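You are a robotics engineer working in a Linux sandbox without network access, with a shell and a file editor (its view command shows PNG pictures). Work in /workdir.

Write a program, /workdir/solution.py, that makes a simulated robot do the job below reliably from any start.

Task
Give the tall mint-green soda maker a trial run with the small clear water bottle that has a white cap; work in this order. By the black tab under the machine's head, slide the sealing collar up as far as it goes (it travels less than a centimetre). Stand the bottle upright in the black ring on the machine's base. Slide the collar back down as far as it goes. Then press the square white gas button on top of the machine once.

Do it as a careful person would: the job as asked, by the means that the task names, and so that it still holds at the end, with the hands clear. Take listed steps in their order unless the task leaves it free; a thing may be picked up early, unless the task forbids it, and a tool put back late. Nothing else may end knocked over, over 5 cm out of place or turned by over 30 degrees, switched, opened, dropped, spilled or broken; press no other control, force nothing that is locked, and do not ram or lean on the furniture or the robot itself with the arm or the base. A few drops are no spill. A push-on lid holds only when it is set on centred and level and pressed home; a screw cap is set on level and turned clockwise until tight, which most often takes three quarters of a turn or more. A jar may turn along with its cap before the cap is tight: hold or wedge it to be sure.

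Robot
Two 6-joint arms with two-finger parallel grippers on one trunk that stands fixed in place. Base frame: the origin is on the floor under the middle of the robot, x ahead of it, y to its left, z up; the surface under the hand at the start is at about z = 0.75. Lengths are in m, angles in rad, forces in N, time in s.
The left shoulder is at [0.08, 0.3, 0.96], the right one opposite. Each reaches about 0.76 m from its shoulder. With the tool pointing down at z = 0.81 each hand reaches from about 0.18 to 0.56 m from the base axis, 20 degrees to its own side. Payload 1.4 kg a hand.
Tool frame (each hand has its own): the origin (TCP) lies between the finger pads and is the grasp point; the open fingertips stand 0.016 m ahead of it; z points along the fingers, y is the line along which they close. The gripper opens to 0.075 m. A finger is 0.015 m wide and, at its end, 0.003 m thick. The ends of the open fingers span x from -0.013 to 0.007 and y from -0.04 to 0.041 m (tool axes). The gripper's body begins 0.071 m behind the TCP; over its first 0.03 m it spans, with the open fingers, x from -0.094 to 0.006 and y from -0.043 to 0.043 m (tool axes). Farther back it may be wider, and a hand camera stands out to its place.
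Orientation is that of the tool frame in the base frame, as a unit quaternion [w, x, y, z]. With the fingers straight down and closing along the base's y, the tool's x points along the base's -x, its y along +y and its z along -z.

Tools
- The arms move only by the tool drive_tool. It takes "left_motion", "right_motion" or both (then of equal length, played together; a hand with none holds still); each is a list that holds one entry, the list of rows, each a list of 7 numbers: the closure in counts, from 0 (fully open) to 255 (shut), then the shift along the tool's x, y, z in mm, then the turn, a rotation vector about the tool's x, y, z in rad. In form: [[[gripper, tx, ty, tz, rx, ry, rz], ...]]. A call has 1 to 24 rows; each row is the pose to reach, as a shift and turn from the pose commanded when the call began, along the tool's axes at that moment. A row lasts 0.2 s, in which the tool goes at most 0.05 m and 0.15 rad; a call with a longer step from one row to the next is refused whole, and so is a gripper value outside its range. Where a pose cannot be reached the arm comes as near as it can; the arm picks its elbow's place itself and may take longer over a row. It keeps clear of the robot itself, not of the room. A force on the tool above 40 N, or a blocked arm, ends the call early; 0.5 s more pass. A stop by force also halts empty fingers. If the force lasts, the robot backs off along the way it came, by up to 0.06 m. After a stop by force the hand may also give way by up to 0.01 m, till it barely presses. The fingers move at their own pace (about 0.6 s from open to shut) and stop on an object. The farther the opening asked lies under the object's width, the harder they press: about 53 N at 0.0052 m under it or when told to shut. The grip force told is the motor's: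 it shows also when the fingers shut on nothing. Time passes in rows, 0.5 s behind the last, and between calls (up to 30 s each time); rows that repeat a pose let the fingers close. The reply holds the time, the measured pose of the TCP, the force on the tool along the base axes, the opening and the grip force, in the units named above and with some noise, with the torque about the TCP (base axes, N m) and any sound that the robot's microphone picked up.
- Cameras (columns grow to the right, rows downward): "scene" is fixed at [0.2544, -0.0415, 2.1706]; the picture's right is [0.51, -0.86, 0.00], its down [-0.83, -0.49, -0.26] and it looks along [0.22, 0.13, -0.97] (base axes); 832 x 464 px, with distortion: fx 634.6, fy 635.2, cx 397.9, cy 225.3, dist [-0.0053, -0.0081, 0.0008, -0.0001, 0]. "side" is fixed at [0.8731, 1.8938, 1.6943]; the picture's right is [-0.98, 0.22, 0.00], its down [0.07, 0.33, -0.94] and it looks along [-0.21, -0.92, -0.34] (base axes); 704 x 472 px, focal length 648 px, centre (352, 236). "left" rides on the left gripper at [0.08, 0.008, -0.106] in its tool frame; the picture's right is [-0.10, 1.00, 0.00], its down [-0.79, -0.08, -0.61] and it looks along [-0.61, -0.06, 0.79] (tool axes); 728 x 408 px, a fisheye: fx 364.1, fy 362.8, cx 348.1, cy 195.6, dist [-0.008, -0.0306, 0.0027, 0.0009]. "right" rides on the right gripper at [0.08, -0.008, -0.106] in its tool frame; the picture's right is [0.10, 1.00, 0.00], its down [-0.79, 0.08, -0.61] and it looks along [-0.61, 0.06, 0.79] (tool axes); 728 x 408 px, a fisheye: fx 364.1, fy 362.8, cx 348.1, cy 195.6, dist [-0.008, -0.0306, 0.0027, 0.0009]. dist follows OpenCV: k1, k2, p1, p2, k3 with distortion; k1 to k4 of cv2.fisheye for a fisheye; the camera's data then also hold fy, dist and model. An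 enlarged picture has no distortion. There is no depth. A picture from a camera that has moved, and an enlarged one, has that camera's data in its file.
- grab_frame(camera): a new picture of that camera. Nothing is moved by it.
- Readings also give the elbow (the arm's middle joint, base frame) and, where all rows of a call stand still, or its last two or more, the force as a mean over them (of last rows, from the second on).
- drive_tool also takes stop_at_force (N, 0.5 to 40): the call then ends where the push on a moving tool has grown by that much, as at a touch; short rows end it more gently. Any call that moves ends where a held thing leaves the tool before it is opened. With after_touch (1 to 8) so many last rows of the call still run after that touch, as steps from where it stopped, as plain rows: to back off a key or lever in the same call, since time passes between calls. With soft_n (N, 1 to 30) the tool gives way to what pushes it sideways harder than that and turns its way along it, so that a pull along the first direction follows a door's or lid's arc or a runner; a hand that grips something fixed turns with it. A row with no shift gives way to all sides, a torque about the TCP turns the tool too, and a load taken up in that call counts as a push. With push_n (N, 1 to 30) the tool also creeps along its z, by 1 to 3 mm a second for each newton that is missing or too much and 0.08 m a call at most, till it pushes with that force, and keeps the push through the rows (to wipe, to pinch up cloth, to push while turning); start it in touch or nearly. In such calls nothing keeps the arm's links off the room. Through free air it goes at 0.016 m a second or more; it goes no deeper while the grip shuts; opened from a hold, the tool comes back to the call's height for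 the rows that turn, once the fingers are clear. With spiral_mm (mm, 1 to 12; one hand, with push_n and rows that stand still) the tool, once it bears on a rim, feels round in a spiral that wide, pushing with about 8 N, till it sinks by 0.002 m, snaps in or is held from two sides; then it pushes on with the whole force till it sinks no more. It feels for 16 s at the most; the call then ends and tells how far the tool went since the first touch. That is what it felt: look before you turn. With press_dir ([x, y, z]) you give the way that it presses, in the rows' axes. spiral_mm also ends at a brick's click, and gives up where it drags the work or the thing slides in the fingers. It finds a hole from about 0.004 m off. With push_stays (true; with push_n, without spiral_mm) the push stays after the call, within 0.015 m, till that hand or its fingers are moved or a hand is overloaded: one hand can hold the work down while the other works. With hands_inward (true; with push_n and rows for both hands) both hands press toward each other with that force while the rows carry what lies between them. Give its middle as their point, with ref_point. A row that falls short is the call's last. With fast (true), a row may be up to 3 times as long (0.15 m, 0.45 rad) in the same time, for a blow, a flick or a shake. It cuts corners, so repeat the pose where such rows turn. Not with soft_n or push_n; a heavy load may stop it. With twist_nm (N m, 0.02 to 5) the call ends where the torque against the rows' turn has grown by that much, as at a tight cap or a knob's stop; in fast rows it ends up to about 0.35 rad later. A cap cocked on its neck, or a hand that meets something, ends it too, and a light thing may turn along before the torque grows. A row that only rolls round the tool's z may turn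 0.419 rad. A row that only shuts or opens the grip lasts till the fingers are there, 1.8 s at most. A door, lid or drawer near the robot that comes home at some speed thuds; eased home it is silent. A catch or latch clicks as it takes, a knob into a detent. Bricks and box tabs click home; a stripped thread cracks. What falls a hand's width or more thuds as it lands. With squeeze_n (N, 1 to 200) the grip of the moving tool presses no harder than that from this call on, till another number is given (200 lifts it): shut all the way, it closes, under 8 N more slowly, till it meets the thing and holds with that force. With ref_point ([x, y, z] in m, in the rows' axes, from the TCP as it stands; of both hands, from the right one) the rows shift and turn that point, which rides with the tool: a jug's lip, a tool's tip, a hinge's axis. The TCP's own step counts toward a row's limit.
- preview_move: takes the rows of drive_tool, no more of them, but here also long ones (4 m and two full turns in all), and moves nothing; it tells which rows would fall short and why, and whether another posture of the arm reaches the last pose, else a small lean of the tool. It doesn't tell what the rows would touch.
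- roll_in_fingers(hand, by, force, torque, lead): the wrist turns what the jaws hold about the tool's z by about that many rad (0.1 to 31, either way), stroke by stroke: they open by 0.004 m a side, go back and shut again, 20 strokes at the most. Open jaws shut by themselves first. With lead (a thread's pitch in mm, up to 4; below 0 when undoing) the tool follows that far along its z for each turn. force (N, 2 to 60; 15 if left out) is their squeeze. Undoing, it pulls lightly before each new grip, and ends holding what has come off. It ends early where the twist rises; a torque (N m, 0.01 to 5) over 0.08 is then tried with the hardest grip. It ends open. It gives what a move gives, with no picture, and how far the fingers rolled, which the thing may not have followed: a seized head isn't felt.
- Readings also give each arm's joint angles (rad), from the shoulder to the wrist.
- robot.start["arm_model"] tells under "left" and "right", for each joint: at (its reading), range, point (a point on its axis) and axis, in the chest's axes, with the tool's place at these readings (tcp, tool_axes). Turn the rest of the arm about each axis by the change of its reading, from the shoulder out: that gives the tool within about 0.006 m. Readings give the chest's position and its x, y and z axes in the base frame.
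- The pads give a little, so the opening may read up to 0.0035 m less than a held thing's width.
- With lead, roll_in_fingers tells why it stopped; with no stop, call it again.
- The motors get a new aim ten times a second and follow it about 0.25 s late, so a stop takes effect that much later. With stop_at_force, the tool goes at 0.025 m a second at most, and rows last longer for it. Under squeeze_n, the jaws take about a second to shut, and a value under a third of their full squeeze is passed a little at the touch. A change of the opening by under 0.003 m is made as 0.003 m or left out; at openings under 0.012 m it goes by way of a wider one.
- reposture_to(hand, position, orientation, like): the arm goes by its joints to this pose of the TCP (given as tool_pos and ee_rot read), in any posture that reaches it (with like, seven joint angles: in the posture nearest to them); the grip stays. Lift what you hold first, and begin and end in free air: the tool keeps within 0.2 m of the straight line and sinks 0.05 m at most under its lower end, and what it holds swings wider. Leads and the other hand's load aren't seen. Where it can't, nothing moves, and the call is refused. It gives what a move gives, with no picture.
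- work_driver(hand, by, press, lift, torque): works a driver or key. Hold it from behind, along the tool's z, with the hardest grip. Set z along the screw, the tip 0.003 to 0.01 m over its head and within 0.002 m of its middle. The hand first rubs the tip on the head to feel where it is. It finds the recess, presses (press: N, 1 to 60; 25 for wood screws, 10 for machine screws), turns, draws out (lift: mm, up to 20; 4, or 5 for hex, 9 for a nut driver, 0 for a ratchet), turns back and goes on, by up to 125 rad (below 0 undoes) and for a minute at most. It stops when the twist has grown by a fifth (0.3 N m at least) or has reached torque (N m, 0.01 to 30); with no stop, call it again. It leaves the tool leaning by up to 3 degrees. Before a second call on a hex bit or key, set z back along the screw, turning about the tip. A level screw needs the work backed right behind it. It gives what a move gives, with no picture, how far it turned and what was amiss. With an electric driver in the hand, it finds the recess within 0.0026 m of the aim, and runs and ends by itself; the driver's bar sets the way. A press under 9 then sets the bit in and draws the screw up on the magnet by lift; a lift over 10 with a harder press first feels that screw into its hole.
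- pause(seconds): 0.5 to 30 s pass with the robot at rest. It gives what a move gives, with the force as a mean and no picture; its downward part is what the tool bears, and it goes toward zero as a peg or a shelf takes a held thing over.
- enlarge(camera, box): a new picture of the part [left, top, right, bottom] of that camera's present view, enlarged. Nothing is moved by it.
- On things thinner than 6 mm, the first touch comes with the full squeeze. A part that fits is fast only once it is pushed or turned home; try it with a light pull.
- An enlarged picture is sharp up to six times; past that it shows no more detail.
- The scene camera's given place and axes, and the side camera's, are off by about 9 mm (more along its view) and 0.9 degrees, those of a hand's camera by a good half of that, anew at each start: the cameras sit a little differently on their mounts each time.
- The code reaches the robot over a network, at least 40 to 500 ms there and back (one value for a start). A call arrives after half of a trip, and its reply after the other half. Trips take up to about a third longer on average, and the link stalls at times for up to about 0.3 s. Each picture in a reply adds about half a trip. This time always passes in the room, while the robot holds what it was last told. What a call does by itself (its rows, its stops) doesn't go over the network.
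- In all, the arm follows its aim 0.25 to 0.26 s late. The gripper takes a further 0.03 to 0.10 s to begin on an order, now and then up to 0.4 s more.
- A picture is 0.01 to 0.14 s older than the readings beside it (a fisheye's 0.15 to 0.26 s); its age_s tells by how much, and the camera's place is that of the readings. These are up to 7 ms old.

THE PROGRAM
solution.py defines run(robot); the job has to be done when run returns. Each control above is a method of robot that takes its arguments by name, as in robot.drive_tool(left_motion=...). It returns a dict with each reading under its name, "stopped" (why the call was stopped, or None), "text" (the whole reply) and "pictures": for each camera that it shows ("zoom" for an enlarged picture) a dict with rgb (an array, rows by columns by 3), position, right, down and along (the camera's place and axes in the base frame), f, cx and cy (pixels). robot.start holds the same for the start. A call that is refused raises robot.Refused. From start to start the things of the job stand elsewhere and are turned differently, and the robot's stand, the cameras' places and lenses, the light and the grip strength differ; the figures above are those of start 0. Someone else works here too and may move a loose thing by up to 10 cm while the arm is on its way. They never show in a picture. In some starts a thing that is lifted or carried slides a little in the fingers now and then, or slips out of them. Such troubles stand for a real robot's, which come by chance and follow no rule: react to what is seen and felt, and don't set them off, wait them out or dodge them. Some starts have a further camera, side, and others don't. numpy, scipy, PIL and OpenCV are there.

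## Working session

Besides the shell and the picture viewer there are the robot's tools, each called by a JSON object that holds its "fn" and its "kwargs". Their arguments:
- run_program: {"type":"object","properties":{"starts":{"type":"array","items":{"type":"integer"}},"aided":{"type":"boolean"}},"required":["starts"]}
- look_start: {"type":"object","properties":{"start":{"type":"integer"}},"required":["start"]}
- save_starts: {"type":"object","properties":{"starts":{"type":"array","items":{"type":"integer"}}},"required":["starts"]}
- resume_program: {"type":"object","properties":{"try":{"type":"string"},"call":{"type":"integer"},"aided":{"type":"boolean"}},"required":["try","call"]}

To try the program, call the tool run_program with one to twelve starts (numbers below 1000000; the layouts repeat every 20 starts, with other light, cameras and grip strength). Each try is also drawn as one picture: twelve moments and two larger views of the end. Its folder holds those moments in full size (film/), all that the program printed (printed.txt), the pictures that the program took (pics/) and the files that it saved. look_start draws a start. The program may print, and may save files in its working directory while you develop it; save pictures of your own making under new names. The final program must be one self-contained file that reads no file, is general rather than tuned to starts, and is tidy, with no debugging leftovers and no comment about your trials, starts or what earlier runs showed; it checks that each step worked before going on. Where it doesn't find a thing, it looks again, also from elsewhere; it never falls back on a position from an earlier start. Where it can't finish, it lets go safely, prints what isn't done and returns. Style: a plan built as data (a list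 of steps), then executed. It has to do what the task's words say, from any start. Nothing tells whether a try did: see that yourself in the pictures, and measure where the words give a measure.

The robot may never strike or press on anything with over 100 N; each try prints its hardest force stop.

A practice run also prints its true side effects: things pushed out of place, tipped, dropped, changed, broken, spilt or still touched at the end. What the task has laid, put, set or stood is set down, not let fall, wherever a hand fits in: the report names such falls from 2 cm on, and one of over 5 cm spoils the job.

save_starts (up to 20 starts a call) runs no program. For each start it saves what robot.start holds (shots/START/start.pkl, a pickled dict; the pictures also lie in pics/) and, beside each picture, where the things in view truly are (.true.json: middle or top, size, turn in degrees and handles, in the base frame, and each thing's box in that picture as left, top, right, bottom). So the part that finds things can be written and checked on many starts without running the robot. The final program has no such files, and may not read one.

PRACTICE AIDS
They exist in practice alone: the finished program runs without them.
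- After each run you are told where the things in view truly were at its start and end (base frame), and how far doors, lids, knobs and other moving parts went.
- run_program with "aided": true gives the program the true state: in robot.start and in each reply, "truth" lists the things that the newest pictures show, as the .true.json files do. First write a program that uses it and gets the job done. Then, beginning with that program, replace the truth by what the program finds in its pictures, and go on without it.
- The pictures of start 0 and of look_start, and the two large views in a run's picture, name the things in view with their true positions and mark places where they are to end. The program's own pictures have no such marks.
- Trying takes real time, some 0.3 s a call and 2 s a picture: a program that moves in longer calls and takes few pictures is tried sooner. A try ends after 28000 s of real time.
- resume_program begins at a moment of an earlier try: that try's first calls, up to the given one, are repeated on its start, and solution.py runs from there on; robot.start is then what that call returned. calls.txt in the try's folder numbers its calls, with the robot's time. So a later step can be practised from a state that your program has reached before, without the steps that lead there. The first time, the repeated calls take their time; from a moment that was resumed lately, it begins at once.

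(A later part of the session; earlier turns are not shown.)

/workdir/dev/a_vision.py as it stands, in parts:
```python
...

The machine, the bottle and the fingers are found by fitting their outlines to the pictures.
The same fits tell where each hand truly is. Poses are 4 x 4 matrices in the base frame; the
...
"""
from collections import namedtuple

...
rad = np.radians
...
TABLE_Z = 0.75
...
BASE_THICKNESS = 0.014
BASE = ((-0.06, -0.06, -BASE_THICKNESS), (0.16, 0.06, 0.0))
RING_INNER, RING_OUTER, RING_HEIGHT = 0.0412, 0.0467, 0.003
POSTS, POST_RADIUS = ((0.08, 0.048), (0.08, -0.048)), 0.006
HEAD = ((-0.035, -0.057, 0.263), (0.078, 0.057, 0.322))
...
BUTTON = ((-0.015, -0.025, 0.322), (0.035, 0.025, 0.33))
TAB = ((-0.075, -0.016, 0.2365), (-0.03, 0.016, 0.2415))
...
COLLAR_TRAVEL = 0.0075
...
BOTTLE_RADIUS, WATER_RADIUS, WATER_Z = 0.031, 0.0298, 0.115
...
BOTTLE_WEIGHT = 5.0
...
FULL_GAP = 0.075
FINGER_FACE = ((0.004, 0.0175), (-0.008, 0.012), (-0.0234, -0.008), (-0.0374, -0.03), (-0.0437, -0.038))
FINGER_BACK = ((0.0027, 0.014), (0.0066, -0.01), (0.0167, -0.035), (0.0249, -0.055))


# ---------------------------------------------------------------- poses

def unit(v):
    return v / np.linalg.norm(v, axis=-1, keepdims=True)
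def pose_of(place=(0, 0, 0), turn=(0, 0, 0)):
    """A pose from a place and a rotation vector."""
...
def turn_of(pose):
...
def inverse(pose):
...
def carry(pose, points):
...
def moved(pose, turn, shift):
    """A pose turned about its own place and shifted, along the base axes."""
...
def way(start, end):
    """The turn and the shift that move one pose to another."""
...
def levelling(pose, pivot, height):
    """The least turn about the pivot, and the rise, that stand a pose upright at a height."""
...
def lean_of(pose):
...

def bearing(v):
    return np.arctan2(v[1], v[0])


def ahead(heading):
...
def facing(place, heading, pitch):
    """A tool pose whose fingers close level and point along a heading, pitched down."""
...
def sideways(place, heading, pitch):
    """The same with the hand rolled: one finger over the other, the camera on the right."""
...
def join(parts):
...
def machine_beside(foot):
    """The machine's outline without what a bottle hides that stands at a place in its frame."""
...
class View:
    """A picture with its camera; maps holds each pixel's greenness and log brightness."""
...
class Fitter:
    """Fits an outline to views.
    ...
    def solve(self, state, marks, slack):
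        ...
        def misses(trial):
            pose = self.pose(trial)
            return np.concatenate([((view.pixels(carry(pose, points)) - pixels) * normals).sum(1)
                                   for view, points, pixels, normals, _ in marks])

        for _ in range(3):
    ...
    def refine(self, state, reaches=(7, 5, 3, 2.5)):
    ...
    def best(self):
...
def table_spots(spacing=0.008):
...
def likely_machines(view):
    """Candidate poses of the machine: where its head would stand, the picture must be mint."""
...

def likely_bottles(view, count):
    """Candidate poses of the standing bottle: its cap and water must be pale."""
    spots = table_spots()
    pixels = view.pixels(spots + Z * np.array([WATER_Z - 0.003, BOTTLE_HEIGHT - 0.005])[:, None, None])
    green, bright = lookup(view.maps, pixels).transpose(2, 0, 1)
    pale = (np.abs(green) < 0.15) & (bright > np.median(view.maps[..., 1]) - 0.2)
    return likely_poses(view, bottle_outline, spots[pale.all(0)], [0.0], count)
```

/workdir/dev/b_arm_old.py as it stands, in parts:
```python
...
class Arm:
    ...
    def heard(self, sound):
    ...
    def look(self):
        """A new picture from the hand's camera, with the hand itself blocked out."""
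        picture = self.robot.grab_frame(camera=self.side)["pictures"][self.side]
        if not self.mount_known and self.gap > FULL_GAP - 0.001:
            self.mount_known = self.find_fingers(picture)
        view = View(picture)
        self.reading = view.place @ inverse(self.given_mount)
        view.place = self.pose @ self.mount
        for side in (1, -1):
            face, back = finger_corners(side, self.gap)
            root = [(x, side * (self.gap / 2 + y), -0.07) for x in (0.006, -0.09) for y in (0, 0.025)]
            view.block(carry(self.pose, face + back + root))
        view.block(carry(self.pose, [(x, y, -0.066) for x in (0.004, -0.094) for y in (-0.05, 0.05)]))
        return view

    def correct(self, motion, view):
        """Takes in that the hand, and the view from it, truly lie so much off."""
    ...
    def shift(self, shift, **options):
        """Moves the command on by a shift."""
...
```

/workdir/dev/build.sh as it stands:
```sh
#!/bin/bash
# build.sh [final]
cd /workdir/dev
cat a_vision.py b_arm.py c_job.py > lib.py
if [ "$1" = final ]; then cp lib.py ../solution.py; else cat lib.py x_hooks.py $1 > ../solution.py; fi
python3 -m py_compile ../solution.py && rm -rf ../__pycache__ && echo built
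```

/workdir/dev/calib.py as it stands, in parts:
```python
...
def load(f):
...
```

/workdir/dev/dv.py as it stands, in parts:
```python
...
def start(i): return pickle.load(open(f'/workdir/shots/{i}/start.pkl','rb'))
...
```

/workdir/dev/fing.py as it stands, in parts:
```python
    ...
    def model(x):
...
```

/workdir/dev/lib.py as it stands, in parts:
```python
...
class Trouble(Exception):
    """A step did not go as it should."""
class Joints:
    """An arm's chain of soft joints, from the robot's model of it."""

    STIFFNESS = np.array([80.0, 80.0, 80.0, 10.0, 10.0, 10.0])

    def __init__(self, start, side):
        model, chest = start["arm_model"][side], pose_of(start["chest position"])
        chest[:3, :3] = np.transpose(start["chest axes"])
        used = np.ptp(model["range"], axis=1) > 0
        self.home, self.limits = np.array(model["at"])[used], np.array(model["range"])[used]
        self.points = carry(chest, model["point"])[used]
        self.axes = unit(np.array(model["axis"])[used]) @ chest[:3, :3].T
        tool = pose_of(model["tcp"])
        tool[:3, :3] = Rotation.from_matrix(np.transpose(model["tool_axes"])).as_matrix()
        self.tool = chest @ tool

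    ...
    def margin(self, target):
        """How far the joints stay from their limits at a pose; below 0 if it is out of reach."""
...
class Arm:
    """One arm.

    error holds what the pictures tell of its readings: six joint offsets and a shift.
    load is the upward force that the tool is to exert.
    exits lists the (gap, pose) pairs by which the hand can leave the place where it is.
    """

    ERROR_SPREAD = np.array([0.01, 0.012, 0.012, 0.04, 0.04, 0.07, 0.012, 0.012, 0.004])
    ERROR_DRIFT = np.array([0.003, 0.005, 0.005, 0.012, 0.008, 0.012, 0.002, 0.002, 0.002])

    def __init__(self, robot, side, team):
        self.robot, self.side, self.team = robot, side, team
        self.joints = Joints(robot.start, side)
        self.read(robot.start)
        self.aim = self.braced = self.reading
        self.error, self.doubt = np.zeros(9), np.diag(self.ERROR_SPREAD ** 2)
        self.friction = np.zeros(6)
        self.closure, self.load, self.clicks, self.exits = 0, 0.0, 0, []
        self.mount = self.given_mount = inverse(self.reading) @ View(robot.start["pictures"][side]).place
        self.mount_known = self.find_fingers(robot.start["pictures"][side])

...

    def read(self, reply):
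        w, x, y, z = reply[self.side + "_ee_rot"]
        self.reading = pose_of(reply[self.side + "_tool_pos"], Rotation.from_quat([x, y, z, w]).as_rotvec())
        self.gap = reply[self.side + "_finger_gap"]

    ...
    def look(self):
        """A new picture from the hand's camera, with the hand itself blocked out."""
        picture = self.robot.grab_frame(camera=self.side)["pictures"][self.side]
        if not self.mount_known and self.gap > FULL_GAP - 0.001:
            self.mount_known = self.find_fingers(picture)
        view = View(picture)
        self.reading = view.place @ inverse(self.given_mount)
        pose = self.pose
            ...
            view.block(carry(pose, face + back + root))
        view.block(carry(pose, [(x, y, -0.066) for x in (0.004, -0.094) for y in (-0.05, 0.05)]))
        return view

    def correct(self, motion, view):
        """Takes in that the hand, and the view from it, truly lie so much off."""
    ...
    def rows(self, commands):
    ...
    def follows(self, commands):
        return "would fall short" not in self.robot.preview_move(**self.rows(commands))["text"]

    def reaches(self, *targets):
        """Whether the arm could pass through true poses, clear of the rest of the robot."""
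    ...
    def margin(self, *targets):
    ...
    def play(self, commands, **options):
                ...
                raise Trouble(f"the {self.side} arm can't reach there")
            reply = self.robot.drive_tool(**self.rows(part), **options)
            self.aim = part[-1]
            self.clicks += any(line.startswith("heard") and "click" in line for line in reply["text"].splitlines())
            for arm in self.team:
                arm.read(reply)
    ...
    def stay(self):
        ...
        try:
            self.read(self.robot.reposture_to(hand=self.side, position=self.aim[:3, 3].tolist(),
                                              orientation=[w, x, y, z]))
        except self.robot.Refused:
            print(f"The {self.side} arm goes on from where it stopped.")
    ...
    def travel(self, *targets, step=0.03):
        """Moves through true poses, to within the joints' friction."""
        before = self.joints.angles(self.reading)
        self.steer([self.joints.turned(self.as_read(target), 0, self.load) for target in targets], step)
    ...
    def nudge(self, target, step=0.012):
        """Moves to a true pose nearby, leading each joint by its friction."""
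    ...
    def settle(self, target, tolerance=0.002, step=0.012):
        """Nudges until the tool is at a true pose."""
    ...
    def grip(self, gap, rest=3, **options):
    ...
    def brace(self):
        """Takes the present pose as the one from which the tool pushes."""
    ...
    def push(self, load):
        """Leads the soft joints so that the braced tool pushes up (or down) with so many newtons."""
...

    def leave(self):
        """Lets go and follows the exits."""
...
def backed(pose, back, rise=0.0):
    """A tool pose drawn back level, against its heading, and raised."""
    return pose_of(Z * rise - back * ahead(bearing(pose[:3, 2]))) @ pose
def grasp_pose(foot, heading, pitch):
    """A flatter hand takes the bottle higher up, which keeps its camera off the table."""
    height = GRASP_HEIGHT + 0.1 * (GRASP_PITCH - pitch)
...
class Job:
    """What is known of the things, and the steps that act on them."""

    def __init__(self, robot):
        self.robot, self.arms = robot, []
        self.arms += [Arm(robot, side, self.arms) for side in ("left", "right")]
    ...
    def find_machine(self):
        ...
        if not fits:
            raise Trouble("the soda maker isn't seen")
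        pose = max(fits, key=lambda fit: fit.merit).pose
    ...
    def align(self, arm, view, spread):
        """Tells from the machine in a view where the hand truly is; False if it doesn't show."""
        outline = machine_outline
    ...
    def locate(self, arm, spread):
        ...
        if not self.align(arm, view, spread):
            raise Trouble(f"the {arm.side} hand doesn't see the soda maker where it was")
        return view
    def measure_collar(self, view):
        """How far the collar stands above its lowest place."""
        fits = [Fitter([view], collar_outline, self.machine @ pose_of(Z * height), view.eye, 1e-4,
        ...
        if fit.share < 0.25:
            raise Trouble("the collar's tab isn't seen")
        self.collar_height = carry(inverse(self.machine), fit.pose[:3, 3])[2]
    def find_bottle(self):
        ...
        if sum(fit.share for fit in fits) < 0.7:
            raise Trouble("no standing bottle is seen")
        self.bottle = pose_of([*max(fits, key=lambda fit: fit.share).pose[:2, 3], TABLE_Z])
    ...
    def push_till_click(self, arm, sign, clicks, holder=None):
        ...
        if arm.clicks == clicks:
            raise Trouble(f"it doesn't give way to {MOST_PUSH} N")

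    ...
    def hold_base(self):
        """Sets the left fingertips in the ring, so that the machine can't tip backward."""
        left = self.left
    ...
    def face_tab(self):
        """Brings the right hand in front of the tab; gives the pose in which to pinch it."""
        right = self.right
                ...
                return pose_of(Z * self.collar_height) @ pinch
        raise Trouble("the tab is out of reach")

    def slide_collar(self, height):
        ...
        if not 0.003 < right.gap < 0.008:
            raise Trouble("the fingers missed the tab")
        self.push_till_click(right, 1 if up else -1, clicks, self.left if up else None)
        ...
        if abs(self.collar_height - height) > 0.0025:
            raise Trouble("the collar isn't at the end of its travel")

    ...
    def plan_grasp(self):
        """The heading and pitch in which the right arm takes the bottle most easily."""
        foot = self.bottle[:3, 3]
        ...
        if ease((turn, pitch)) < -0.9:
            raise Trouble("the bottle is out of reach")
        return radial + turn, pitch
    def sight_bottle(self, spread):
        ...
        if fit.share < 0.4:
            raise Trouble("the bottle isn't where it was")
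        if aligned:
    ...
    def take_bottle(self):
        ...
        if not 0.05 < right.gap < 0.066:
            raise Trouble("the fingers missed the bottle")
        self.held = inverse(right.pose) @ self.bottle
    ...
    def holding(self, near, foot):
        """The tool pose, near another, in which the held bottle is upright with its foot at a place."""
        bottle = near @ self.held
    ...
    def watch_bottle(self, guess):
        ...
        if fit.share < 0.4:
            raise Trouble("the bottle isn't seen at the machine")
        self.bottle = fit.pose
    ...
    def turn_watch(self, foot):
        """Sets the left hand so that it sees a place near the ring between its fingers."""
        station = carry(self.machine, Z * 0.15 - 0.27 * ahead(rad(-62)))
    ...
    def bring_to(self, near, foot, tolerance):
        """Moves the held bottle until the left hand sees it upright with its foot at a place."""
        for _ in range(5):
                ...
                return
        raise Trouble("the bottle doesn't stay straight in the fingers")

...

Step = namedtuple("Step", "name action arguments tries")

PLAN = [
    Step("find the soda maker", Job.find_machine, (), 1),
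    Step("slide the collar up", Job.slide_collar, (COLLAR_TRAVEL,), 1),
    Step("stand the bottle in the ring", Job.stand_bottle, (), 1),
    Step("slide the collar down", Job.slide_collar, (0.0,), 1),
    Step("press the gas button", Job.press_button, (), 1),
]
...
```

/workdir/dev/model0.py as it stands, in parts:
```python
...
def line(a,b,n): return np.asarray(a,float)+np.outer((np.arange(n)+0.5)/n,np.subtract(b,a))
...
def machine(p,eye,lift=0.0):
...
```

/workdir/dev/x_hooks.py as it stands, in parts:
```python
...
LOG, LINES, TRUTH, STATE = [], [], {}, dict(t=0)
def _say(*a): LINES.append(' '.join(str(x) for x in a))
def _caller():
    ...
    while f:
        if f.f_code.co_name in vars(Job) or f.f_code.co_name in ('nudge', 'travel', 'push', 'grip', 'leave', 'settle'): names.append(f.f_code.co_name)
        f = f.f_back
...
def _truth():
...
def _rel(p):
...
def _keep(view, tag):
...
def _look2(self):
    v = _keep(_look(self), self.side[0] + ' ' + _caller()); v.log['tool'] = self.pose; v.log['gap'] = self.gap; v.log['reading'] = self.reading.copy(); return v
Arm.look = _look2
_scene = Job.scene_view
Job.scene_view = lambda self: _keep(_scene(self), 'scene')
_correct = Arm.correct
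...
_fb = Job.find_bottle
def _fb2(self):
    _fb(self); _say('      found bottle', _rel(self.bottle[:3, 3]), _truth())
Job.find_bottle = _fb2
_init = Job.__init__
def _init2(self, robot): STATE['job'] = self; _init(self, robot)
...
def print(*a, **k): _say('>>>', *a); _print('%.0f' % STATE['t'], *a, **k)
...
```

```bash
cd /workdir/dev && python3 - <<'E'
s=open('b_arm.py').read()
def rep(a,b):
    global s
    assert s.count(a)==1,(s.count(a),a)
    s=s.replace(a,b)
rep('''    STIFFNESS = np.array([80.0, 80.0, 80.0, 10.0, 10.0, 10.0])
''','''    STIFFNESS = np.array([80.0, 80.0, 80.0, 10.0, 10.0, 10.0])
    STRAIGHT_ELBOW = 0.26
''')
rep('''        self.points = carry(chest, model["point"])[used]
''','''        self.limits[2, 0] = self.STRAIGHT_ELBOW
        self.points = carry(chest, model["point"])[used]
''')
rep('''    exits lists the (gap, pose) pairs by which the hand can leave the place where it is.
''','''    exits lists the (gap, pose) pairs by which the hand can leave the place where it is, on its way to rest.
''')
rep('''        self.joints = Joints(robot.start, side)
        self.read(robot.start)
        self.aim = self.braced = self.reading
        self.error, self.doubt = np.zeros(9), np.diag(self.ERROR_SPREAD ** 2)
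        self.friction = np.zeros(6)
''','''        self.joints = Joints(robot.start, side)
        outward = 1 if side == "left" else -1
        self.rest = facing((0.33, 0.3 * outward, 1.04), -rad(28) * outward, rad(58))
        self.read(robot.start)
        self.aim = self.braced = self.reading
        self.forget()
        self.friction = np.zeros(6)
''')
rep('''    def read(self, reply):
''','''    def forget(self):
        """Drops what the pictures have told of the readings."""
        self.error, self.doubt = np.zeros(9), np.diag(self.ERROR_SPREAD ** 2)

    def call(self, control, **arguments):
        """Calls one of the robot's controls, and counts the clicks that are heard."""
        reply = getattr(self.robot, control)(**arguments)
        self.clicks += any(line.startswith("heard") and "click" in line for line in reply["text"].splitlines())
        return reply

    def read(self, reply):
''')
rep('''        """A new picture from the hand's camera, with the hand itself blocked out."""
        picture = self.robot.grab_frame(camera=self.side)["pictures"][self.side]
''','''        """A new picture from the hand's camera, with the hand itself blocked out."""
        picture = self.call("grab_frame", camera=self.side)["pictures"][self.side]
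''')
rep('''        pose = self.pose
        view.place = pose @ self.mount
        for side in (1, -1):
''','''        view.place = self.pose @ self.mount
        self.hide(view)
        return view

    def hide(self, view):
        """Blocks out the fingers and the front of the gripper's body."""
        pose = self.pose
        for side in (1, -1):
''')
rep('''for y in (-0.05, 0.05)]))
        return view
''','''for y in (-0.05, 0.05)]))
''')
rep('''self.robot.preview_move(**self.rows(commands))["text"]''','''self.call("preview_move", **self.rows(commands))["text"]''')
rep('''            reply = self.robot.drive_tool(**self.rows(part), **options)
            self.aim = part[-1]
            self.clicks += any(line.startswith("heard") and "click" in line for line in reply["text"].splitlines())
''','''            reply = self.call("drive_tool", **self.rows(part), **options)
            self.aim = part[-1]
''')
rep('''            self.read(self.robot.reposture_to(hand=self.side, position=self.aim[:3, 3].tolist(),
                                              orientation=[w, x, y, z]))
''','''            self.read(self.call("reposture_to", hand=self.side, position=self.aim[:3, 3].tolist(),
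                                orientation=[w, x, y, z]))
''')
rep('''        """Moves through true poses, to within the joints' friction."""
''','''        """Moves through true poses, to within the joints' friction."""
''')
i=s.index('    def leave(self):')
s=s[:i]+'''    def back_out(self):
        """Lets go and takes the next exit."""
        gap, pose = self.exits.pop(0)
        self.ease()
        self.grip(gap)
        if np.linalg.norm(pose[:3, 3] - self.place) < 0.1:
            self.nudge(pose)
        else:
            self.travel(pose)

    def leave(self):
        """Follows the exits and comes to rest, with the fingers open."""
        while self.exits:
            self.back_out()
        self.ease()
        if np.linalg.norm(self.rest[:3, 3] - self.place) > 0.03:
            self.travel(self.rest)
        self.grip(FULL_GAP)
'''
open('b_arm.py','w').write(s)

s=open('a_vision.py').read()
rep('''def likely_bottles(view, count):
    """Candidate poses of the standing bottle: its cap and water must be pale."""
    spots = table_spots()
''','''def likely_bottles(view, spots):
    """Candidate poses of the standing bottle: its cap and water must be pale."""
''')
rep('''spots[pale.all(0)], [0.0], count)''','''spots[pale.all(0)], [0.0], 4)''')
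rep('''POSTS, POST_RADIUS''','''COLUMN = ((0.074, -0.054, 0.0), (0.152, 0.054, 0.32))
POSTS, POST_RADIUS''')
rep('''FINGER_BACK = ((0.0027, 0.014), (0.0066, -0.01), (0.0167, -0.035), (0.0249, -0.055))
''','''FINGER_BACK = ((0.0027, 0.014), (0.0066, -0.01), (0.0167, -0.035), (0.0249, -0.055))

# The corners of the open hand, from its camera round the fingertip to its wrist: (x, half width, z).
HAND = ((0.1, 0.03, -0.1), (0.006, 0.063, -0.06), (0.0, 0.041, 0.016), (-0.04, 0.054, -0.035),
        (-0.094, 0.05, -0.07), (-0.135, 0.035, -0.135))
''')
rep('''def bearing(v):''','''def box_distance(points, box):
    return np.linalg.norm(np.maximum(np.maximum(np.subtract(box[0], points), np.subtract(points, box[1])), 0), axis=-1)


def bearing(v):''')
open('a_vision.py','w').write(s)
E
cat > c_job.py <<'E'


# ---------------------------------------------------------------- the job

# How far a hand may be off when it looks: turn and shift.
WIDE, FAIR, FINE = (rad(4), 0.016), (rad(1.8), 0.006), (rad(1), 0.003)

TAB_MIDDLE = np.array([-0.06, 0.0, 0.239])
GRASP_HEIGHT, GRASP_DEPTH, GRASP_PITCH, CARRY_HEIGHT = 0.095, 0.008, rad(15), 0.017
BOTTLE_SQUEEZE, TAB_SQUEEZE, MOST_PUSH = 25, 50, 32

# The bottle goes into the ring along this heading, from a gate this far before it.
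RING_HEADING, GATE = rad(47), 0.135


def backed(pose, back, rise=0.0):
    """A tool pose drawn back level, against its heading, and raised."""
    return pose_of(Z * rise - back * ahead(bearing(pose[:3, 2]))) @ pose


def grasp_pose(foot, heading, pitch):
    """A flatter hand takes the bottle higher up, which keeps its camera off the table."""
    height = GRASP_HEIGHT + 0.1 * (GRASP_PITCH - pitch)
    return facing(foot + Z * height + GRASP_DEPTH * ahead(heading), heading, pitch)


def fit_standing(view, guess):
    return (Fitter([view], bottle_outline, guess, guess[:3, 3], rad(0.3), (0.006, 0.006, 0.001))
            .refine(np.zeros(6), (6, 4, 3, 2.5)))


class Job:
    """What is known of the things, and the steps that act on them.

    machine and bottle are their poses; held is the bottle's pose in the right hand, while it is there.
    """

    def __init__(self, robot):
        self.robot, self.arms = robot, []
        self.arms += [Arm(robot, side, self.arms) for side in ("left", "right")]
        self.left, self.right = self.arms
        self.machine = self.scene_place = None
        self.bottle = self.from_above = self.held = None
        self.grasp_height = self.collar_height = 0.0
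        self.clicks_before_button = None

    @property
    def clicks(self):
        return sum(arm.clicks for arm in self.arms)

    @property
    def ring(self):
        return self.machine[:3, 3]

    # ------------------------------------------------------------ looking

    def scene_view(self):
        view = View(self.robot.grab_frame(camera="scene")["pictures"]["scene"])
        if self.scene_place is not None:
            view.place = self.scene_place
        return view

    def look_round(self, arm):
        """Views from a hand at rest, and from there turned either way."""
        for turn in rad([0, -22, 22]):
            arm.travel(moved(arm.rest, Z * turn, 0))
            yield arm.look()

    def find_machine(self):
        """Searches the view from above and, failing that, views from the hands."""
        for view in chain([self.scene_view()], self.look_round(self.right), self.look_round(self.left)):
            lean = 3 if view.fisheye else 1
            fits = [Fitter([view], machine_outline, guess, carry(guess, Z * 0.15), rad([lean, lean, 5]), 0.01).best()
                    for guess in likely_machines(view)]
            fits = [fit for fit in fits if fit.share > (0.6 if view.fisheye else 0.44) and fit.hits > 45]
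            if fits:
                pose = max(fits, key=lambda fit: fit.merit).pose
                motion = levelling(pose, view.eye, TABLE_Z + BASE_THICKNESS)
                self.machine, self.scene_place = motion @ pose, None if view.fisheye else motion @ view.place
                return
        raise Trouble("the soda maker isn't seen")

    def align(self, arm, view, spread):
        """Tells from the machine in a view where the hand truly is; False if it doesn't show."""
        outline = machine_outline
        if self.bottle is not None:
            outline = machine_beside(carry(inverse(self.machine), self.bottle[:3, 3]))
        fit = Fitter([view], outline, self.machine, arm.place, *spread).best()
        if fit.share < 0.6 and spread != WIDE:
            fit = max(fit, Fitter([view], outline, self.machine, arm.place, *WIDE).best(), key=lambda fit: fit.hits)
        if fit.share < 0.48 or fit.hits < 60:
            return False
        arm.correct(self.machine @ inverse(fit.pose), view)
        return True

    def locate(self, arm, spread):
        view = arm.look()
        if not self.align(arm, view, spread):
            raise Trouble(f"the {arm.side} hand doesn't see the soda maker where it was")
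        return view

    # ------------------------------------------------------------ pushing

    def push_till_click(self, arm, sign, clicks, holder=None):
        """Pushes up or down, harder and harder, until there are more clicks than so many."""
        arm.brace()
        for force in range(3, MOST_PUSH, 2):
            clicked = self.clicks > clicks
            if holder and force - 6 > -holder.load:
                holder.push(6 - force)
            if not (clicked and force > 20):
                arm.push(sign * force)
            if clicked:
                return
        if self.clicks == clicks:
            raise Trouble(f"it doesn't give way to {MOST_PUSH} N")

    # ------------------------------------------------------------ the collar

    def measure_collar(self, view):
        """How far the collar stands above its lowest place."""
        fits = [Fitter([view], collar_outline, self.machine @ pose_of(Z * height), view.eye, 1e-4,
                       (0.001, 0.001, 0.0015)).refine(np.zeros(6), (4, 3, 2.5))
                for height in np.linspace(0, COLLAR_TRAVEL, 3)]
        fit = max(fits, key=lambda fit: fit.hits)
        if fit.share < 0.25:
            raise Trouble("the collar's tab isn't seen")
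        self.collar_height = carry(inverse(self.machine), fit.pose[:3, 3])[2]

    def hold_base(self):
        """Sets the left fingertips in the ring, so that the machine can't tip backward."""
        left = self.left
        hold = self.machine @ sideways((-0.012, 0.02, 0.007), rad(-55), rad(33))
        far, low, over = backed(hold, 0.15, 0.125), backed(hold, 0.07, 0.04), backed(hold, 0, 0.02)
        left.travel(far)
        self.locate(left, WIDE)
        left.exits = [(0.0, low), (0.0, far)]
        left.travel(low)
        left.grip(0.0, squeeze_n=30)
        self.locate(left, FAIR)
        left.exits.insert(0, (0.0, over))
        left.settle(over, 0.004)
        left.nudge(hold, 0.008)
        left.brace()
        left.push(-5)

    def face_tab(self):
        """Brings the right hand in front of the tab; gives the pose in which to pinch it."""
        right = self.right
        standoff = self.machine @ sideways((-0.16, -0.04, 0.27), rad(6), rad(12))
        right.travel(standoff)
        right.exits = [(FULL_GAP, standoff)]
        self.locate(right, WIDE)
        for heading in rad(np.arange(-6, 40, 3)):
            pinch = self.machine @ sideways(TAB_MIDDLE, heading, 0)
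            beyond = pose_of(self.machine[:3, :3] @ (0.015, 0.02, 0.01)) @ pinch
            if right.margin(beyond) > 0.3 and right.reaches(backed(beyond, 0.07), beyond):
                right.travel(backed(pinch, 0.055))
                self.measure_collar(self.locate(right, FAIR))
                return pose_of(Z * self.collar_height) @ pinch
        raise Trouble("the tab is out of reach")

    def slide_collar(self, height):
        """Pinches the tab and slides the collar till it clicks at one end of its travel."""
        right, up = self.right, height > 0
        if up:
            self.hold_base()
        pinch, clicks = self.face_tab(), self.clicks
        if abs(self.collar_height - height) < 0.0015:
            return
        right.grip(0.034)
        right.settle(backed(pinch, 0.04), 0.004)
        right.exits.insert(0, (0.03, backed(pinch, 0.055)))
        right.settle(pinch, 0.004)
        right.grip(0.0, rest=6, squeeze_n=TAB_SQUEEZE)
        if not 0.002 < right.gap < 0.008:
            raise Trouble("the fingers missed the tab")
        self.push_till_click(right, 1 if up else -1, clicks, self.left if up else None)
        right.ease()
        right.exits[0] = (0.03, backed(right.pose, 0.055))
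        right.back_out()
        right.grip(FULL_GAP)
        self.measure_collar(self.locate(right, FAIR))
        if abs(self.collar_height - height) > 0.0025:
            raise Trouble("the collar isn't at the end of its travel")

    # ------------------------------------------------------------ taking the bottle

    def off_base(self, spots):
        """How far spots lie beside the machine's base."""
        return box_distance(carry(inverse(self.machine), spots) * (1, 1, 0), BASE)

    def find_bottle(self):
        """Searches the table and the machine's base in the views from above and from the right hand."""
        spots = table_spots()
        spots[self.off_base(spots) == 0, 2] = self.ring[2]
        spots = spots[box_distance(carry(inverse(self.machine), spots), COLUMN) > BOTTLE_RADIUS]
        self.bottle = None
        for view in self.look_round(self.right):
            self.align(self.right, view, WIDE)
            views = [self.scene_view(), view]
            trials = [[fit_standing(each, guess) for each in views]
                      for source in views for guess in likely_bottles(source, spots)]
            fits = max(trials, key=lambda fits: sum(fit.share for fit in fits), default=[])
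            if sum(fit.share for fit in fits) > 0.8:
                foot = max(fits, key=lambda fit: fit.share).pose[:3, 3]
                self.bottle = pose_of([*foot[:2], TABLE_Z if self.off_base(foot) else self.ring[2]])
                self.from_above = fits[0]
                return
        raise Trouble("no standing bottle is seen")

    def clearance(self, tool):
        """How far the open hand stays from the machine in a pose."""
        edge = np.concatenate([np.linspace(a, b, 8) for a, b in zip(HAND, HAND[1:])])
        points = carry(inverse(self.machine) @ tool, np.concatenate([edge * (1, y, 1) for y in (1, -1)]))
        return min(box_distance(points, box).min() for box in (BASE, COLUMN, HEAD, np.add(TAB, Z * COLLAR_TRAVEL)))

    def plan_grasp(self):
        """The heading and pitch in which the right arm takes the bottle most easily."""
        foot = self.bottle[:3, 3]
        radial = bearing(foot - self.right.joints.points[0])
        choices = []
        for turn, pitch in rad([(turn, pitch) for turn in range(-24, 61, 12) for pitch in (15, 20, 10, 6)]):
            grasp = grasp_pose(foot, radial + turn, pitch)
            poses = backed(grasp, 0.11, 0.03), backed(grasp, 0.07), backed(grasp, -0.005, 0.02)
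            room, clearance = self.right.margin(*poses), min(map(self.clearance, poses))
            ease = min(room, 0.25) + 12 * min(clearance, 0.03) - 0.1 * abs(turn) - 0.8 * abs(pitch - GRASP_PITCH)
            if room > 0 and clearance > 0.003:
                choices.append((ease, radial + turn, pitch, poses))
        for _, heading, pitch, poses in sorted(choices, key=lambda choice: -choice[0])[:8]:
            if self.right.reaches(*poses):
                return heading, pitch
        raise Trouble("the bottle is out of reach")

    def sight_bottle(self, lean):
        """Looks from close by and notes where the bottle stands; it shows the hand what is upright."""
        again = fit_standing(self.scene_view(), self.from_above.pose)
        view = self.right.look()
        fit = Fitter([view], bottle_outline, self.bottle, view.eye, lean, (0.008, 0.008, 0.004)).best()
        if fit.share < 0.4:
            raise Trouble("the bottle isn't where it was")
        motion = levelling(fit.pose, view.eye, self.bottle[2, 3])
        self.right.correct(motion, view)
        self.bottle = pose_of((motion @ fit.pose)[:3, 3])

    def take_bottle(self):
        """Grips the bottle from the side; gives the pitch of the hand."""
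        right = self.right
        heading, pitch = self.plan_grasp()

        def grasp(back=0.0, rise=0.0):
            return backed(grasp_pose(self.bottle[:3, 3], heading, pitch), back, rise)

        right.travel(grasp(0.11, 0.03))
        right.exits = [(FULL_GAP, grasp(0.11, 0.03))]
        self.sight_bottle(rad(1.8))
        right.settle(grasp(0.07), 0.003)
        right.exits.insert(0, (FULL_GAP, grasp(0.07)))
        self.sight_bottle(rad(1))
        right.settle(grasp(0.042), 0.003)
        right.settle(grasp(), 0.003)
        right.grip(0.0, rest=6, squeeze_n=BOTTLE_SQUEEZE)
        if not self.grips_bottle():
            raise Trouble("the fingers missed the bottle")
        self.held = inverse(right.pose) @ self.bottle
        self.grasp_height = inverse(self.held)[2, 3]
        return pitch

    def grips_bottle(self):
        return abs(self.right.gap - 2 * BOTTLE_RADIUS + 0.004) < 0.007

    # ------------------------------------------------------------ carrying the bottle

    def holding(self, near, foot):
        """The tool pose, near another, in which the held bottle is upright with its foot at a place."""
        bottle = near @ self.held
        upright = levelling(bottle, bottle[:3, 3], foot[2])
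        return pose_of([*(foot - bottle[:3, 3])[:2], 0]) @ upright @ near

    def held_foot(self, height):
        """The place at some height over the machine's base, straight above or below the held bottle."""
        return np.array([*(self.right.pose @ self.held)[:2, 3], self.ring[2] + height])

    def before_ring(self, distance, height):
        return carry(self.machine, Z * height - distance * ahead(RING_HEADING))

    def lift(self):
        """Takes up the bottle's weight and raises it just over the height of the ring."""
        right, foot = self.right, self.held_foot(CARRY_HEIGHT)
        right.brace()
        right.push(BOTTLE_WEIGHT)
        right.settle(self.holding(right.pose, foot), 0.004)

    def lower(self, near, foot):
        """Sets the held bottle down at a place, till its weight is off the hand."""
        self.right.settle(self.holding(near, foot + Z * 0.005), 0.003)
        self.right.brace()
        self.right.push(-1.5)

    def turn_watch(self, foot):
        """Sets the left hand so that it sees a place near the ring between its fingers."""
        station = carry(self.machine, Z * 0.15 - 0.27 * ahead(rad(-62)))
        heading = bearing(foot - station) + rad(2)
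        self.left.travel(facing(station + 0.105 * ahead(heading), heading, rad(50)))
        self.locate(self.left, WIDE)

    def watch_bottle(self):
        """Notes the bottle's pose as the left hand sees it; in the right hand it can swing only one way."""
        if self.held is not None:
            self.bottle = self.right.pose @ self.held
        view = self.left.look()
        self.right.hide(view)
        if not self.align(self.left, view, FINE):
            raise Trouble("the left hand doesn't see the soda maker where it was")
        leans = rad([1.5, 1.5, 0.01] if self.held is None else [0.2, 2, 0.01])
        fit = Fitter([view], bottle_outline, self.bottle, carry(self.bottle, Z * GRASP_HEIGHT), leans,
                     (0.008, 0.008, 0.011), bearing(self.right.pose[:3, 2])).best()
        if fit.share < 0.42:
            raise Trouble("the bottle isn't seen at the machine")
        self.bottle = fit.pose
        if self.held is not None:
            self.held = inverse(self.right.pose) @ self.bottle
            if inverse(self.held)[2, 3] > self.grasp_height + 0.016:
                raise Trouble("the bottle has slid down in the fingers")

    def bring_to(self, near, foot, tolerance):
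        """Moves the held bottle until the left hand sees it upright with its foot at a place."""
        for _ in range(5):
            self.right.settle(self.holding(near, foot), 0.003, 0.01)
            self.watch_bottle()
            miss = self.bottle[:3, 3] - foot
            if np.hypot(*miss[:2]) < tolerance and abs(miss[2]) < 0.006 and lean_of(self.bottle) < rad(3):
                return
        raise Trouble("the bottle doesn't stay straight in the fingers")

    def off_centre(self):
        return np.hypot(*(self.bottle[:3, 3] - self.ring)[:2])

    def stands_in_ring(self):
        self.watch_bottle()
        return self.off_centre() < 0.007 and lean_of(self.bottle) < rad(2.5)

    def let_go(self):
        """Opens the right hand and draws it back from the bottle."""
        pose, self.held = self.right.pose, None
        self.right.exits = [(FULL_GAP, backed(pose, 0.07)), (FULL_GAP, backed(pose, 0.12, 0.03))]
        self.right.leave()

    def stand_bottle(self):
        """Carries the bottle low over the table and into the ring, while the left hand watches."""
        self.find_bottle()
        near = self.off_centre() < GATE / 2
        self.turn_watch(self.before_ring(0 if near else GATE, 0))
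        if near and self.stands_in_ring():
            return
        place = grasp_pose(self.ring, turn_of(self.machine)[2] + RING_HEADING, self.take_bottle())
        self.lift()
        if not near:
            self.right.travel(self.holding(place, self.before_ring(GATE, CARRY_HEIGHT)), step=0.01)
            self.bring_to(place, self.before_ring(GATE, CARRY_HEIGHT), 0.015)
            self.turn_watch(self.ring)
        for again in range(3):
            if again:
                self.lift()
            self.bring_to(place, self.before_ring(0, CARRY_HEIGHT), 0.004)
            self.lower(place, self.ring)
            self.watch_bottle()
            if self.off_centre() < 0.005 and self.bottle[2, 3] < self.ring[2] + 0.004:
                break
        self.let_go()
        if not self.stands_in_ring():
            raise Trouble("the bottle doesn't stand in the middle of the ring")

    def put_bottle_aside(self):
        """Stands the held bottle on the table, clear of the machine's base."""
        self.lift()
        pose, foot = self.right.pose, self.held_foot(CARRY_HEIGHT)
        if self.off_base(foot) < BOTTLE_RADIUS + 0.01:
            foot = self.before_ring(GATE, CARRY_HEIGHT)
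            self.right.travel(self.holding(pose, foot), step=0.01)
        self.lower(pose, np.array([*foot[:2], TABLE_Z]))

    # ------------------------------------------------------------ the button

    def press_button(self):
        """Presses the button with the tips of the shut left fingers, unless it has clicked already."""
        if self.clicks_before_button is None:
            self.clicks_before_button = self.clicks
        if self.clicks > self.clicks_before_button:
            return
        left, heading = self.left, rad(-30)
        top = np.array([0.008, 0.0, BUTTON[1][2]]) - 0.016 * ahead(heading)
        touch = self.machine @ sideways(top + Z * 0.011, heading, rad(23))
        left.travel(backed(touch, 0.16, 0.02), backed(touch, 0.1, 0.04))
        left.exits = [(0.0, backed(touch, 0.16, 0.03))]
        self.locate(left, WIDE)
        left.grip(0.0, squeeze_n=30)
        left.nudge(backed(touch, 0.03, 0.03), 0.02)
        self.locate(left, FAIR)
        left.exits.insert(0, (0.0, backed(touch, 0.01, 0.03)))
        left.settle(backed(touch, 0, 0.02), 0.004)
        left.nudge(touch, 0.006)
        self.push_till_click(left, -1, self.clicks_before_button)

    # ------------------------------------------------------------ between steps

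    def attempt(self, action, *arguments):
        """Whether an action goes through; if not, tells why."""
        try:
            action(*arguments)
        except (Trouble, self.robot.Refused) as trouble:
            print(f"Trouble: {trouble}.")
            return False
        return True

    def withdraw(self):
        """Sets down what is held and brings both hands to rest; False if one doesn't get there."""
        if self.held is not None:
            if self.grips_bottle():
                self.attempt(self.put_bottle_aside)
            self.attempt(self.let_go)
        return any(all([self.attempt(self.right.leave), self.attempt(self.left.leave)]) for _ in range(4))

    def survey(self):
        """Starts afresh from what the cameras show now."""
        for arm in self.arms:
            arm.forget()
        self.find_machine()


Step = namedtuple("Step", "name action arguments tries")

PLAN = [
    Step("find the soda maker", Job.find_machine, (), 2),
    Step("slide the collar up", Job.slide_collar, (COLLAR_TRAVEL,), 4),
    Step("stand the bottle in the ring", Job.stand_bottle, (), 8),
    Step("slide the collar down", Job.slide_collar, (0.0,), 4),
    Step("press the gas button", Job.press_button, (), 3),
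]


def perform(job, step):
    """Tries a step until it is done; the hands come to rest after each try."""
    for again in range(step.tries):
        done = (not again or job.attempt(job.survey)) and job.attempt(step.action, job, *step.arguments)
        if not job.withdraw():
            print("The hands don't get back to rest.")
        if done:
            return True
    return False


def run(robot):
    job = Job(robot)
    for number, step in enumerate(PLAN):
        if not perform(job, step):
            print("Not done:", "; ".join(step.name for step in PLAN[number:]))
            return
        print("Done:", step.name)
E
sed -i 's/^from collections import namedtuple$/from collections import namedtuple\nfrom itertools import chain/' a_vision.py
python3 - <<'E'
s=open('/workdir/dev/x_hooks.py').read()
s=s.replace('''_init = Job.__init__''','''_fs = fit_standing
def fit_standing(view, guess):
    f = _fs(view, guess)
    if _sys._getframe(1).f_code.co_name != '<listcomp>' and _sys._getframe(1).f_code.co_name != 'find_bottle':
        view.log['items'].append(('bottle_outline', f.pose)); _say('    above', len(LOG) - 1, 'share %.2f hits %.0f' % (f.share, f.hits), ((f.pose[:3, 3] - guess[:3, 3]) * 1000).round(1))
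    return f
_init = Job.__init__''')
s=s.replace('''_fb(self); _say('      found bottle', _rel(self.bottle[:3, 3]), _truth())''','''_fb(self); _say('      found bottle', _rel(self.bottle[:3, 3]), 'above %.2f' % self.from_above.share, _truth())''')
s=s.replace('''v.log['gap'] = self.gap;''','''v.log['gap'] = self.gap; v.log['hands'] = [a.pose for a in self.team];''')
s=s.replace('''Job.scene_view = lambda self: _keep(_scene(self), 'scene')''','''def _scene2(self):
    v = _keep(_scene(self), 'scene'); v.log['hands'] = [a.pose for a in self.arms]; return v
Job.scene_view = _scene2''')
s=s.replace("if f.f_code.co_name in vars(Job) or","if (f.f_code.co_name in vars(Job) and f.f_code.co_name != 'attempt') or")
open('/workdir/dev/x_hooks.py','w').write(s)
E
cat > plan_t.py <<'E'
from lib import *
import pickle,json,time
S=pickle.load(open('/workdir/shots/0/start.pkl','rb'))
class R: start=S
job=Job(R); job.right.reaches=lambda *a:True
print('rest',job.right.margin(job.right.rest),job.left.margin(job.left.rest),[job.right.margin(moved(job.right.rest,Z*t,0)) for t in rad([-22,22])])
def show(s):
    t=time.time()
    try: h,p=job.plan_grasp()
    except Trouble as e: print(s,job.bottle[:2,3],e); return
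    g=grasp_pose(job.bottle[:3,3],h,p); pl=grasp_pose(job.ring,RING_HEADING,p)
    m=lambda x:round(float(job.right.margin(x)),2); c=lambda x:round(1000*job.clearance(x))
    print(s,job.bottle[:2,3].round(3),'h %.0f p %.0f'%(np.degrees(h),np.degrees(p)),[m(x) for x in (backed(g,.11,.03),backed(g,.07),g)],c(g),'place',[m(x) for x in (backed(pl,.14,.016),pl,backed(pl,.12,.03))],[c(backed(pl,b,.017)) for b in (0,.03,.06)],'%.1fs'%(time.time()-t))
for s in range(20):
    T={t['name']:t for t in json.load(open(f'/workdir/shots/{s}/pics/000_scene.true.json'))['things']}
    job.machine=pose_of(T['soda maker stand']['top']); job.bottle=pose_of([*T['spring water bottle']['centre'][:2],.75]); show(s)
for M in ((.55,.03),(.65,.13),(.55,.13)):
    job.machine=pose_of([*M,.764])
    for d in (0,.04,.135): job.bottle=pose_of(job.before_ring(d,0 if d<.08 else -.014)); show((M,d))
E
./build.sh && python3 plan_t.py
```

```text
built
rest 0.4573478541926257 0.4572267978104123 [np.float64(0.5309439800387676), np.float64(0.2932654969915349)]
0 [ 0.606 -0.01 ] h 28 p 15 [0.59, 0.58, 0.78] 77 place [0.71, 0.93, 0.8] [0, 18, 40] 0.4s
1 [ 0.571 -0.095] h 22 p 15 [0.45, 0.4, 0.59] 103 place [0.66, 0.98, 0.75] [0, 18, 40] 0.4s
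2 [ 0.775 -0.11 ] h 15 p 15 [0.9, 0.96, 0.35] 88 place [0.78, 0.79, 0.86] [0, 18, 40] 0.7s
3 [ 0.773 -0.056] h 19 p 6 [0.69, 0.76, 0.33] 85 place [0.56, 0.65, 0.65] [7, 25, 51] 0.8s
4 [ 0.522 -0.068] h 27 p 15 [0.36, 0.32, 0.5] 88 place [0.66, 0.98, 0.75] [0, 18, 40] 0.4s
5 [ 0.477 -0.158] h -5 p 15 [0.26, 0.33, 0.42] 193 place [0.61, 0.93, 0.7] [0, 18, 40] 0.5s
6 [ 0.52  -0.092] h 24 p 15 [0.31, 0.29, 0.47] 120 place [0.78, 0.79, 0.86] [0, 18, 40] 0.4s
7 [ 0.603 -0.239] h 6 p 15 [0.44, 0.39, 0.58] 222 place [0.66, 0.98, 0.75] [0, 18, 40] 0.4s
8 [ 0.702 -0.115] h 16 p 15 [0.7, 0.72, 0.95] 146 place [0.82, 0.47, 0.91] [0, 18, 40] 0.5s
9 [ 0.515 -0.041] h 30 p 15 [0.39, 0.33, 0.52] 100 place [0.61, 0.93, 0.7] [0, 18, 40] 0.4s
10 [ 0.744 -0.037] h 21 p 15 [0.88, 0.93, 0.48] 66 place [0.71, 0.93, 0.8] [0, 18, 40] 0.7s
11 [ 0.622 -0.224] h 8 p 15 [0.48, 0.45, 0.63] 209 place [0.66, 0.98, 0.75] [0, 18, 40] 0.4s
12 [ 0.656 -0.094] h 19 p 15 [0.61, 0.62, 0.82] 74 place [0.55, 0.84, 0.65] [0, 18, 40] 0.4s
13 [ 0.529 -0.179] h 14 p 15 [0.23, 0.23, 0.41] 129 place [0.53, 0.77, 0.62] [0, 18, 40] 0.6s
14 [ 0.692 -0.069] h 20 p 15 [0.71, 0.74, 0.97] 98 place [0.61, 0.93, 0.7] [0, 18, 40] 0.6s
15 [ 0.691 -0.129] h 15 p 15 [0.67, 0.68, 0.9] 107 place [0.66, 0.98, 0.75] [0, 18, 40] 0.4s
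16 [ 0.497 -0.111] h 11 p 15 [0.25, 0.26, 0.42] 119 place [0.66, 0.98, 0.75] [0, 18, 40] 0.4s
17 [ 0.709 -0.084] h 18 p 15 [0.74, 0.77, 0.96] 114 place [0.82, 0.47, 0.91] [0, 18, 40] 0.5s
18 [ 0.576 -0.211] h 10 p 15 [0.39, 0.33, 0.52] 146 place [0.53, 0.77, 0.62] [0, 18, 40] 0.4s
19 [ 0.746 -0.097] h 16 p 15 [0.83, 0.87, 0.7] 76 place [0.66, 0.98, 0.75] [0, 18, 40] 0.5s
((0.55, 0.03), 0) [0.55 0.03] h 10 p 15 [0.75, 0.7, 0.84] 11 place [0.53, 0.77, 0.62] [0, 18, 40] 0.4s
((0.55, 0.03), 0.04) [0.523 0.001] h 69 p 15 [0.56, 0.64, 0.76] 50 place [0.53, 0.77, 0.62] [0, 18, 40] 0.4s
((0.55, 0.03), 0.135) [ 0.458 -0.069] h 6 p 15 [0.33, 0.37, 0.46] 78 place [0.53, 0.77, 0.62] [0, 18, 40] 0.5s
((0.65, 0.13), 0) [0.65 0.13] h 12 p 10 [0.91, 0.95, 0.39] 14 place [0.68, 0.59, 0.77] [4, 23, 46] 0.7s
((0.65, 0.13), 0.04) [0.623 0.101] h 71 p 15 [0.66, 0.71, 0.58] 51 place [0.82, 0.47, 0.91] [0, 18, 40] 0.6s
((0.65, 0.13), 0.135) [0.558 0.031] h 34 p 15 [0.54, 0.53, 0.72] 85 place [0.82, 0.47, 0.91] [0, 18, 40] 0.4s
((0.55, 0.13), 0) [0.55 0.13] h 77 p 10 [0.6, 0.66, 0.76] 25 place [0.46, 0.79, 0.55] [4, 23, 46] 0.5s
((0.55, 0.13), 0.04) [0.523 0.101] h 65 p 15 [0.79, 0.75, 0.9] 47 place [0.61, 0.93, 0.7] [0, 18, 40] 0.4s
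((0.55, 0.13), 0.135) [0.458 0.031] h 40 p 15 [0.37, 0.32, 0.5] 87 place [0.61, 0.93, 0.7] [0, 18, 40] 0.4s
```

```bash
cd /workdir/dev && cat > ring_t.py <<'E'
from lib import *
import pickle
S=pickle.load(open('/workdir/shots/0/start.pkl','rb'))
class R: start=S
job=Job(R)
for M in ((.55,.03),(.65,.13),(.55,.13),(.65,.03),(.65,.08)):
    job.machine=pose_of([*M,.764])
    for p in (15,6):
        row=[]
        for h in (47,52,56,60,65):
            pl=grasp_pose(job.ring,rad(h),rad(p)); m=lambda x:job.right.margin(x)
            row.append('%d: %.2f %.2f c%2.0f'%(h,min(m(backed(pl,.14,.017)),m(backed(pl,.12,.03))),m(pose_of((.012,.008,0))@backed(pl,0,.017)),1000*job.clearance(backed(pl,0,.017))))
        print(M,p,' | '.join(row))
E
python3 ring_t.py; ls ../runs/013_start5/film; grep -n "" ../runs/013_start5/calls.txt | sed -n '150,153p' | cut -c1-150
```

```text
(0.55, 0.03) 15 47: 0.53 0.86 c 0 | 52: 0.59 0.88 c 3 | 56: 0.64 0.91 c 7 | 60: 0.72 0.94 c 8 | 65: 0.65 0.87 c12
(0.55, 0.03) 6 47: 0.24 0.60 c 7 | 52: 0.28 0.62 c 9 | 56: 0.33 0.64 c11 | 60: 0.38 0.66 c15 | 65: 0.46 0.70 c18
(0.65, 0.13) 15 47: 0.82 0.08 c 0 | 52: 0.87 -0.16 c 3 | 56: 0.91 -0.04 c 7 | 60: 0.91 -0.21 c 8 | 65: 0.79 -0.23 c12
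(0.65, 0.13) 6 47: 0.56 0.46 c 7 | 52: 0.60 0.39 c 9 | 56: 0.64 0.30 c11 | 60: 0.68 0.14 c15 | 65: 0.75 -0.01 c18
(0.55, 0.13) 15 47: 0.61 1.02 c 0 | 52: 0.64 1.04 c 3 | 56: 0.67 1.06 c 7 | 60: 0.71 1.05 c 8 | 65: 0.78 1.00 c12
(0.55, 0.13) 6 47: 0.34 0.77 c 7 | 52: 0.36 0.78 c 9 | 56: 0.39 0.79 c11 | 60: 0.43 0.81 c15 | 65: 0.48 0.84 c18
(0.65, 0.03) 15 47: 0.75 0.86 c 0 | 52: 0.82 0.81 c 3 | 56: 0.81 0.76 c 7 | 60: 0.72 0.69 c 8 | 65: 0.61 0.58 c12
(0.65, 0.03) 6 47: 0.48 0.90 c 7 | 52: 0.53 0.93 c 9 | 56: 0.58 0.88 c11 | 60: 0.64 0.82 c15 | 65: 0.55 0.73 c18
(0.65, 0.08) 15 47: 0.78 0.63 c 0 | 52: 0.83 0.57 c 3 | 56: 0.89 0.50 c 7 | 60: 0.81 0.41 c 8 | 65: 0.70 0.23 c12
(0.65, 0.08) 6 47: 0.51 0.78 c 7 | 52: 0.55 0.73 c 9 | 56: 0.60 0.67 c11 | 60: 0.65 0.61 c15 | 65: 0.65 0.49 c18
00_0s.png
01_6s.png
02_25s.png
03_37s.png
04_54s.png
05_68s.png
06_90s.png
07_99s.png
08_117s.png
09_134s.png
10_160s.png
11_178s.png
150:150 141.5 s drive_tool
151:151 141.6 s preview_move
152:152 143.1 s drive_tool
153:153 143.3 s preview_move
```

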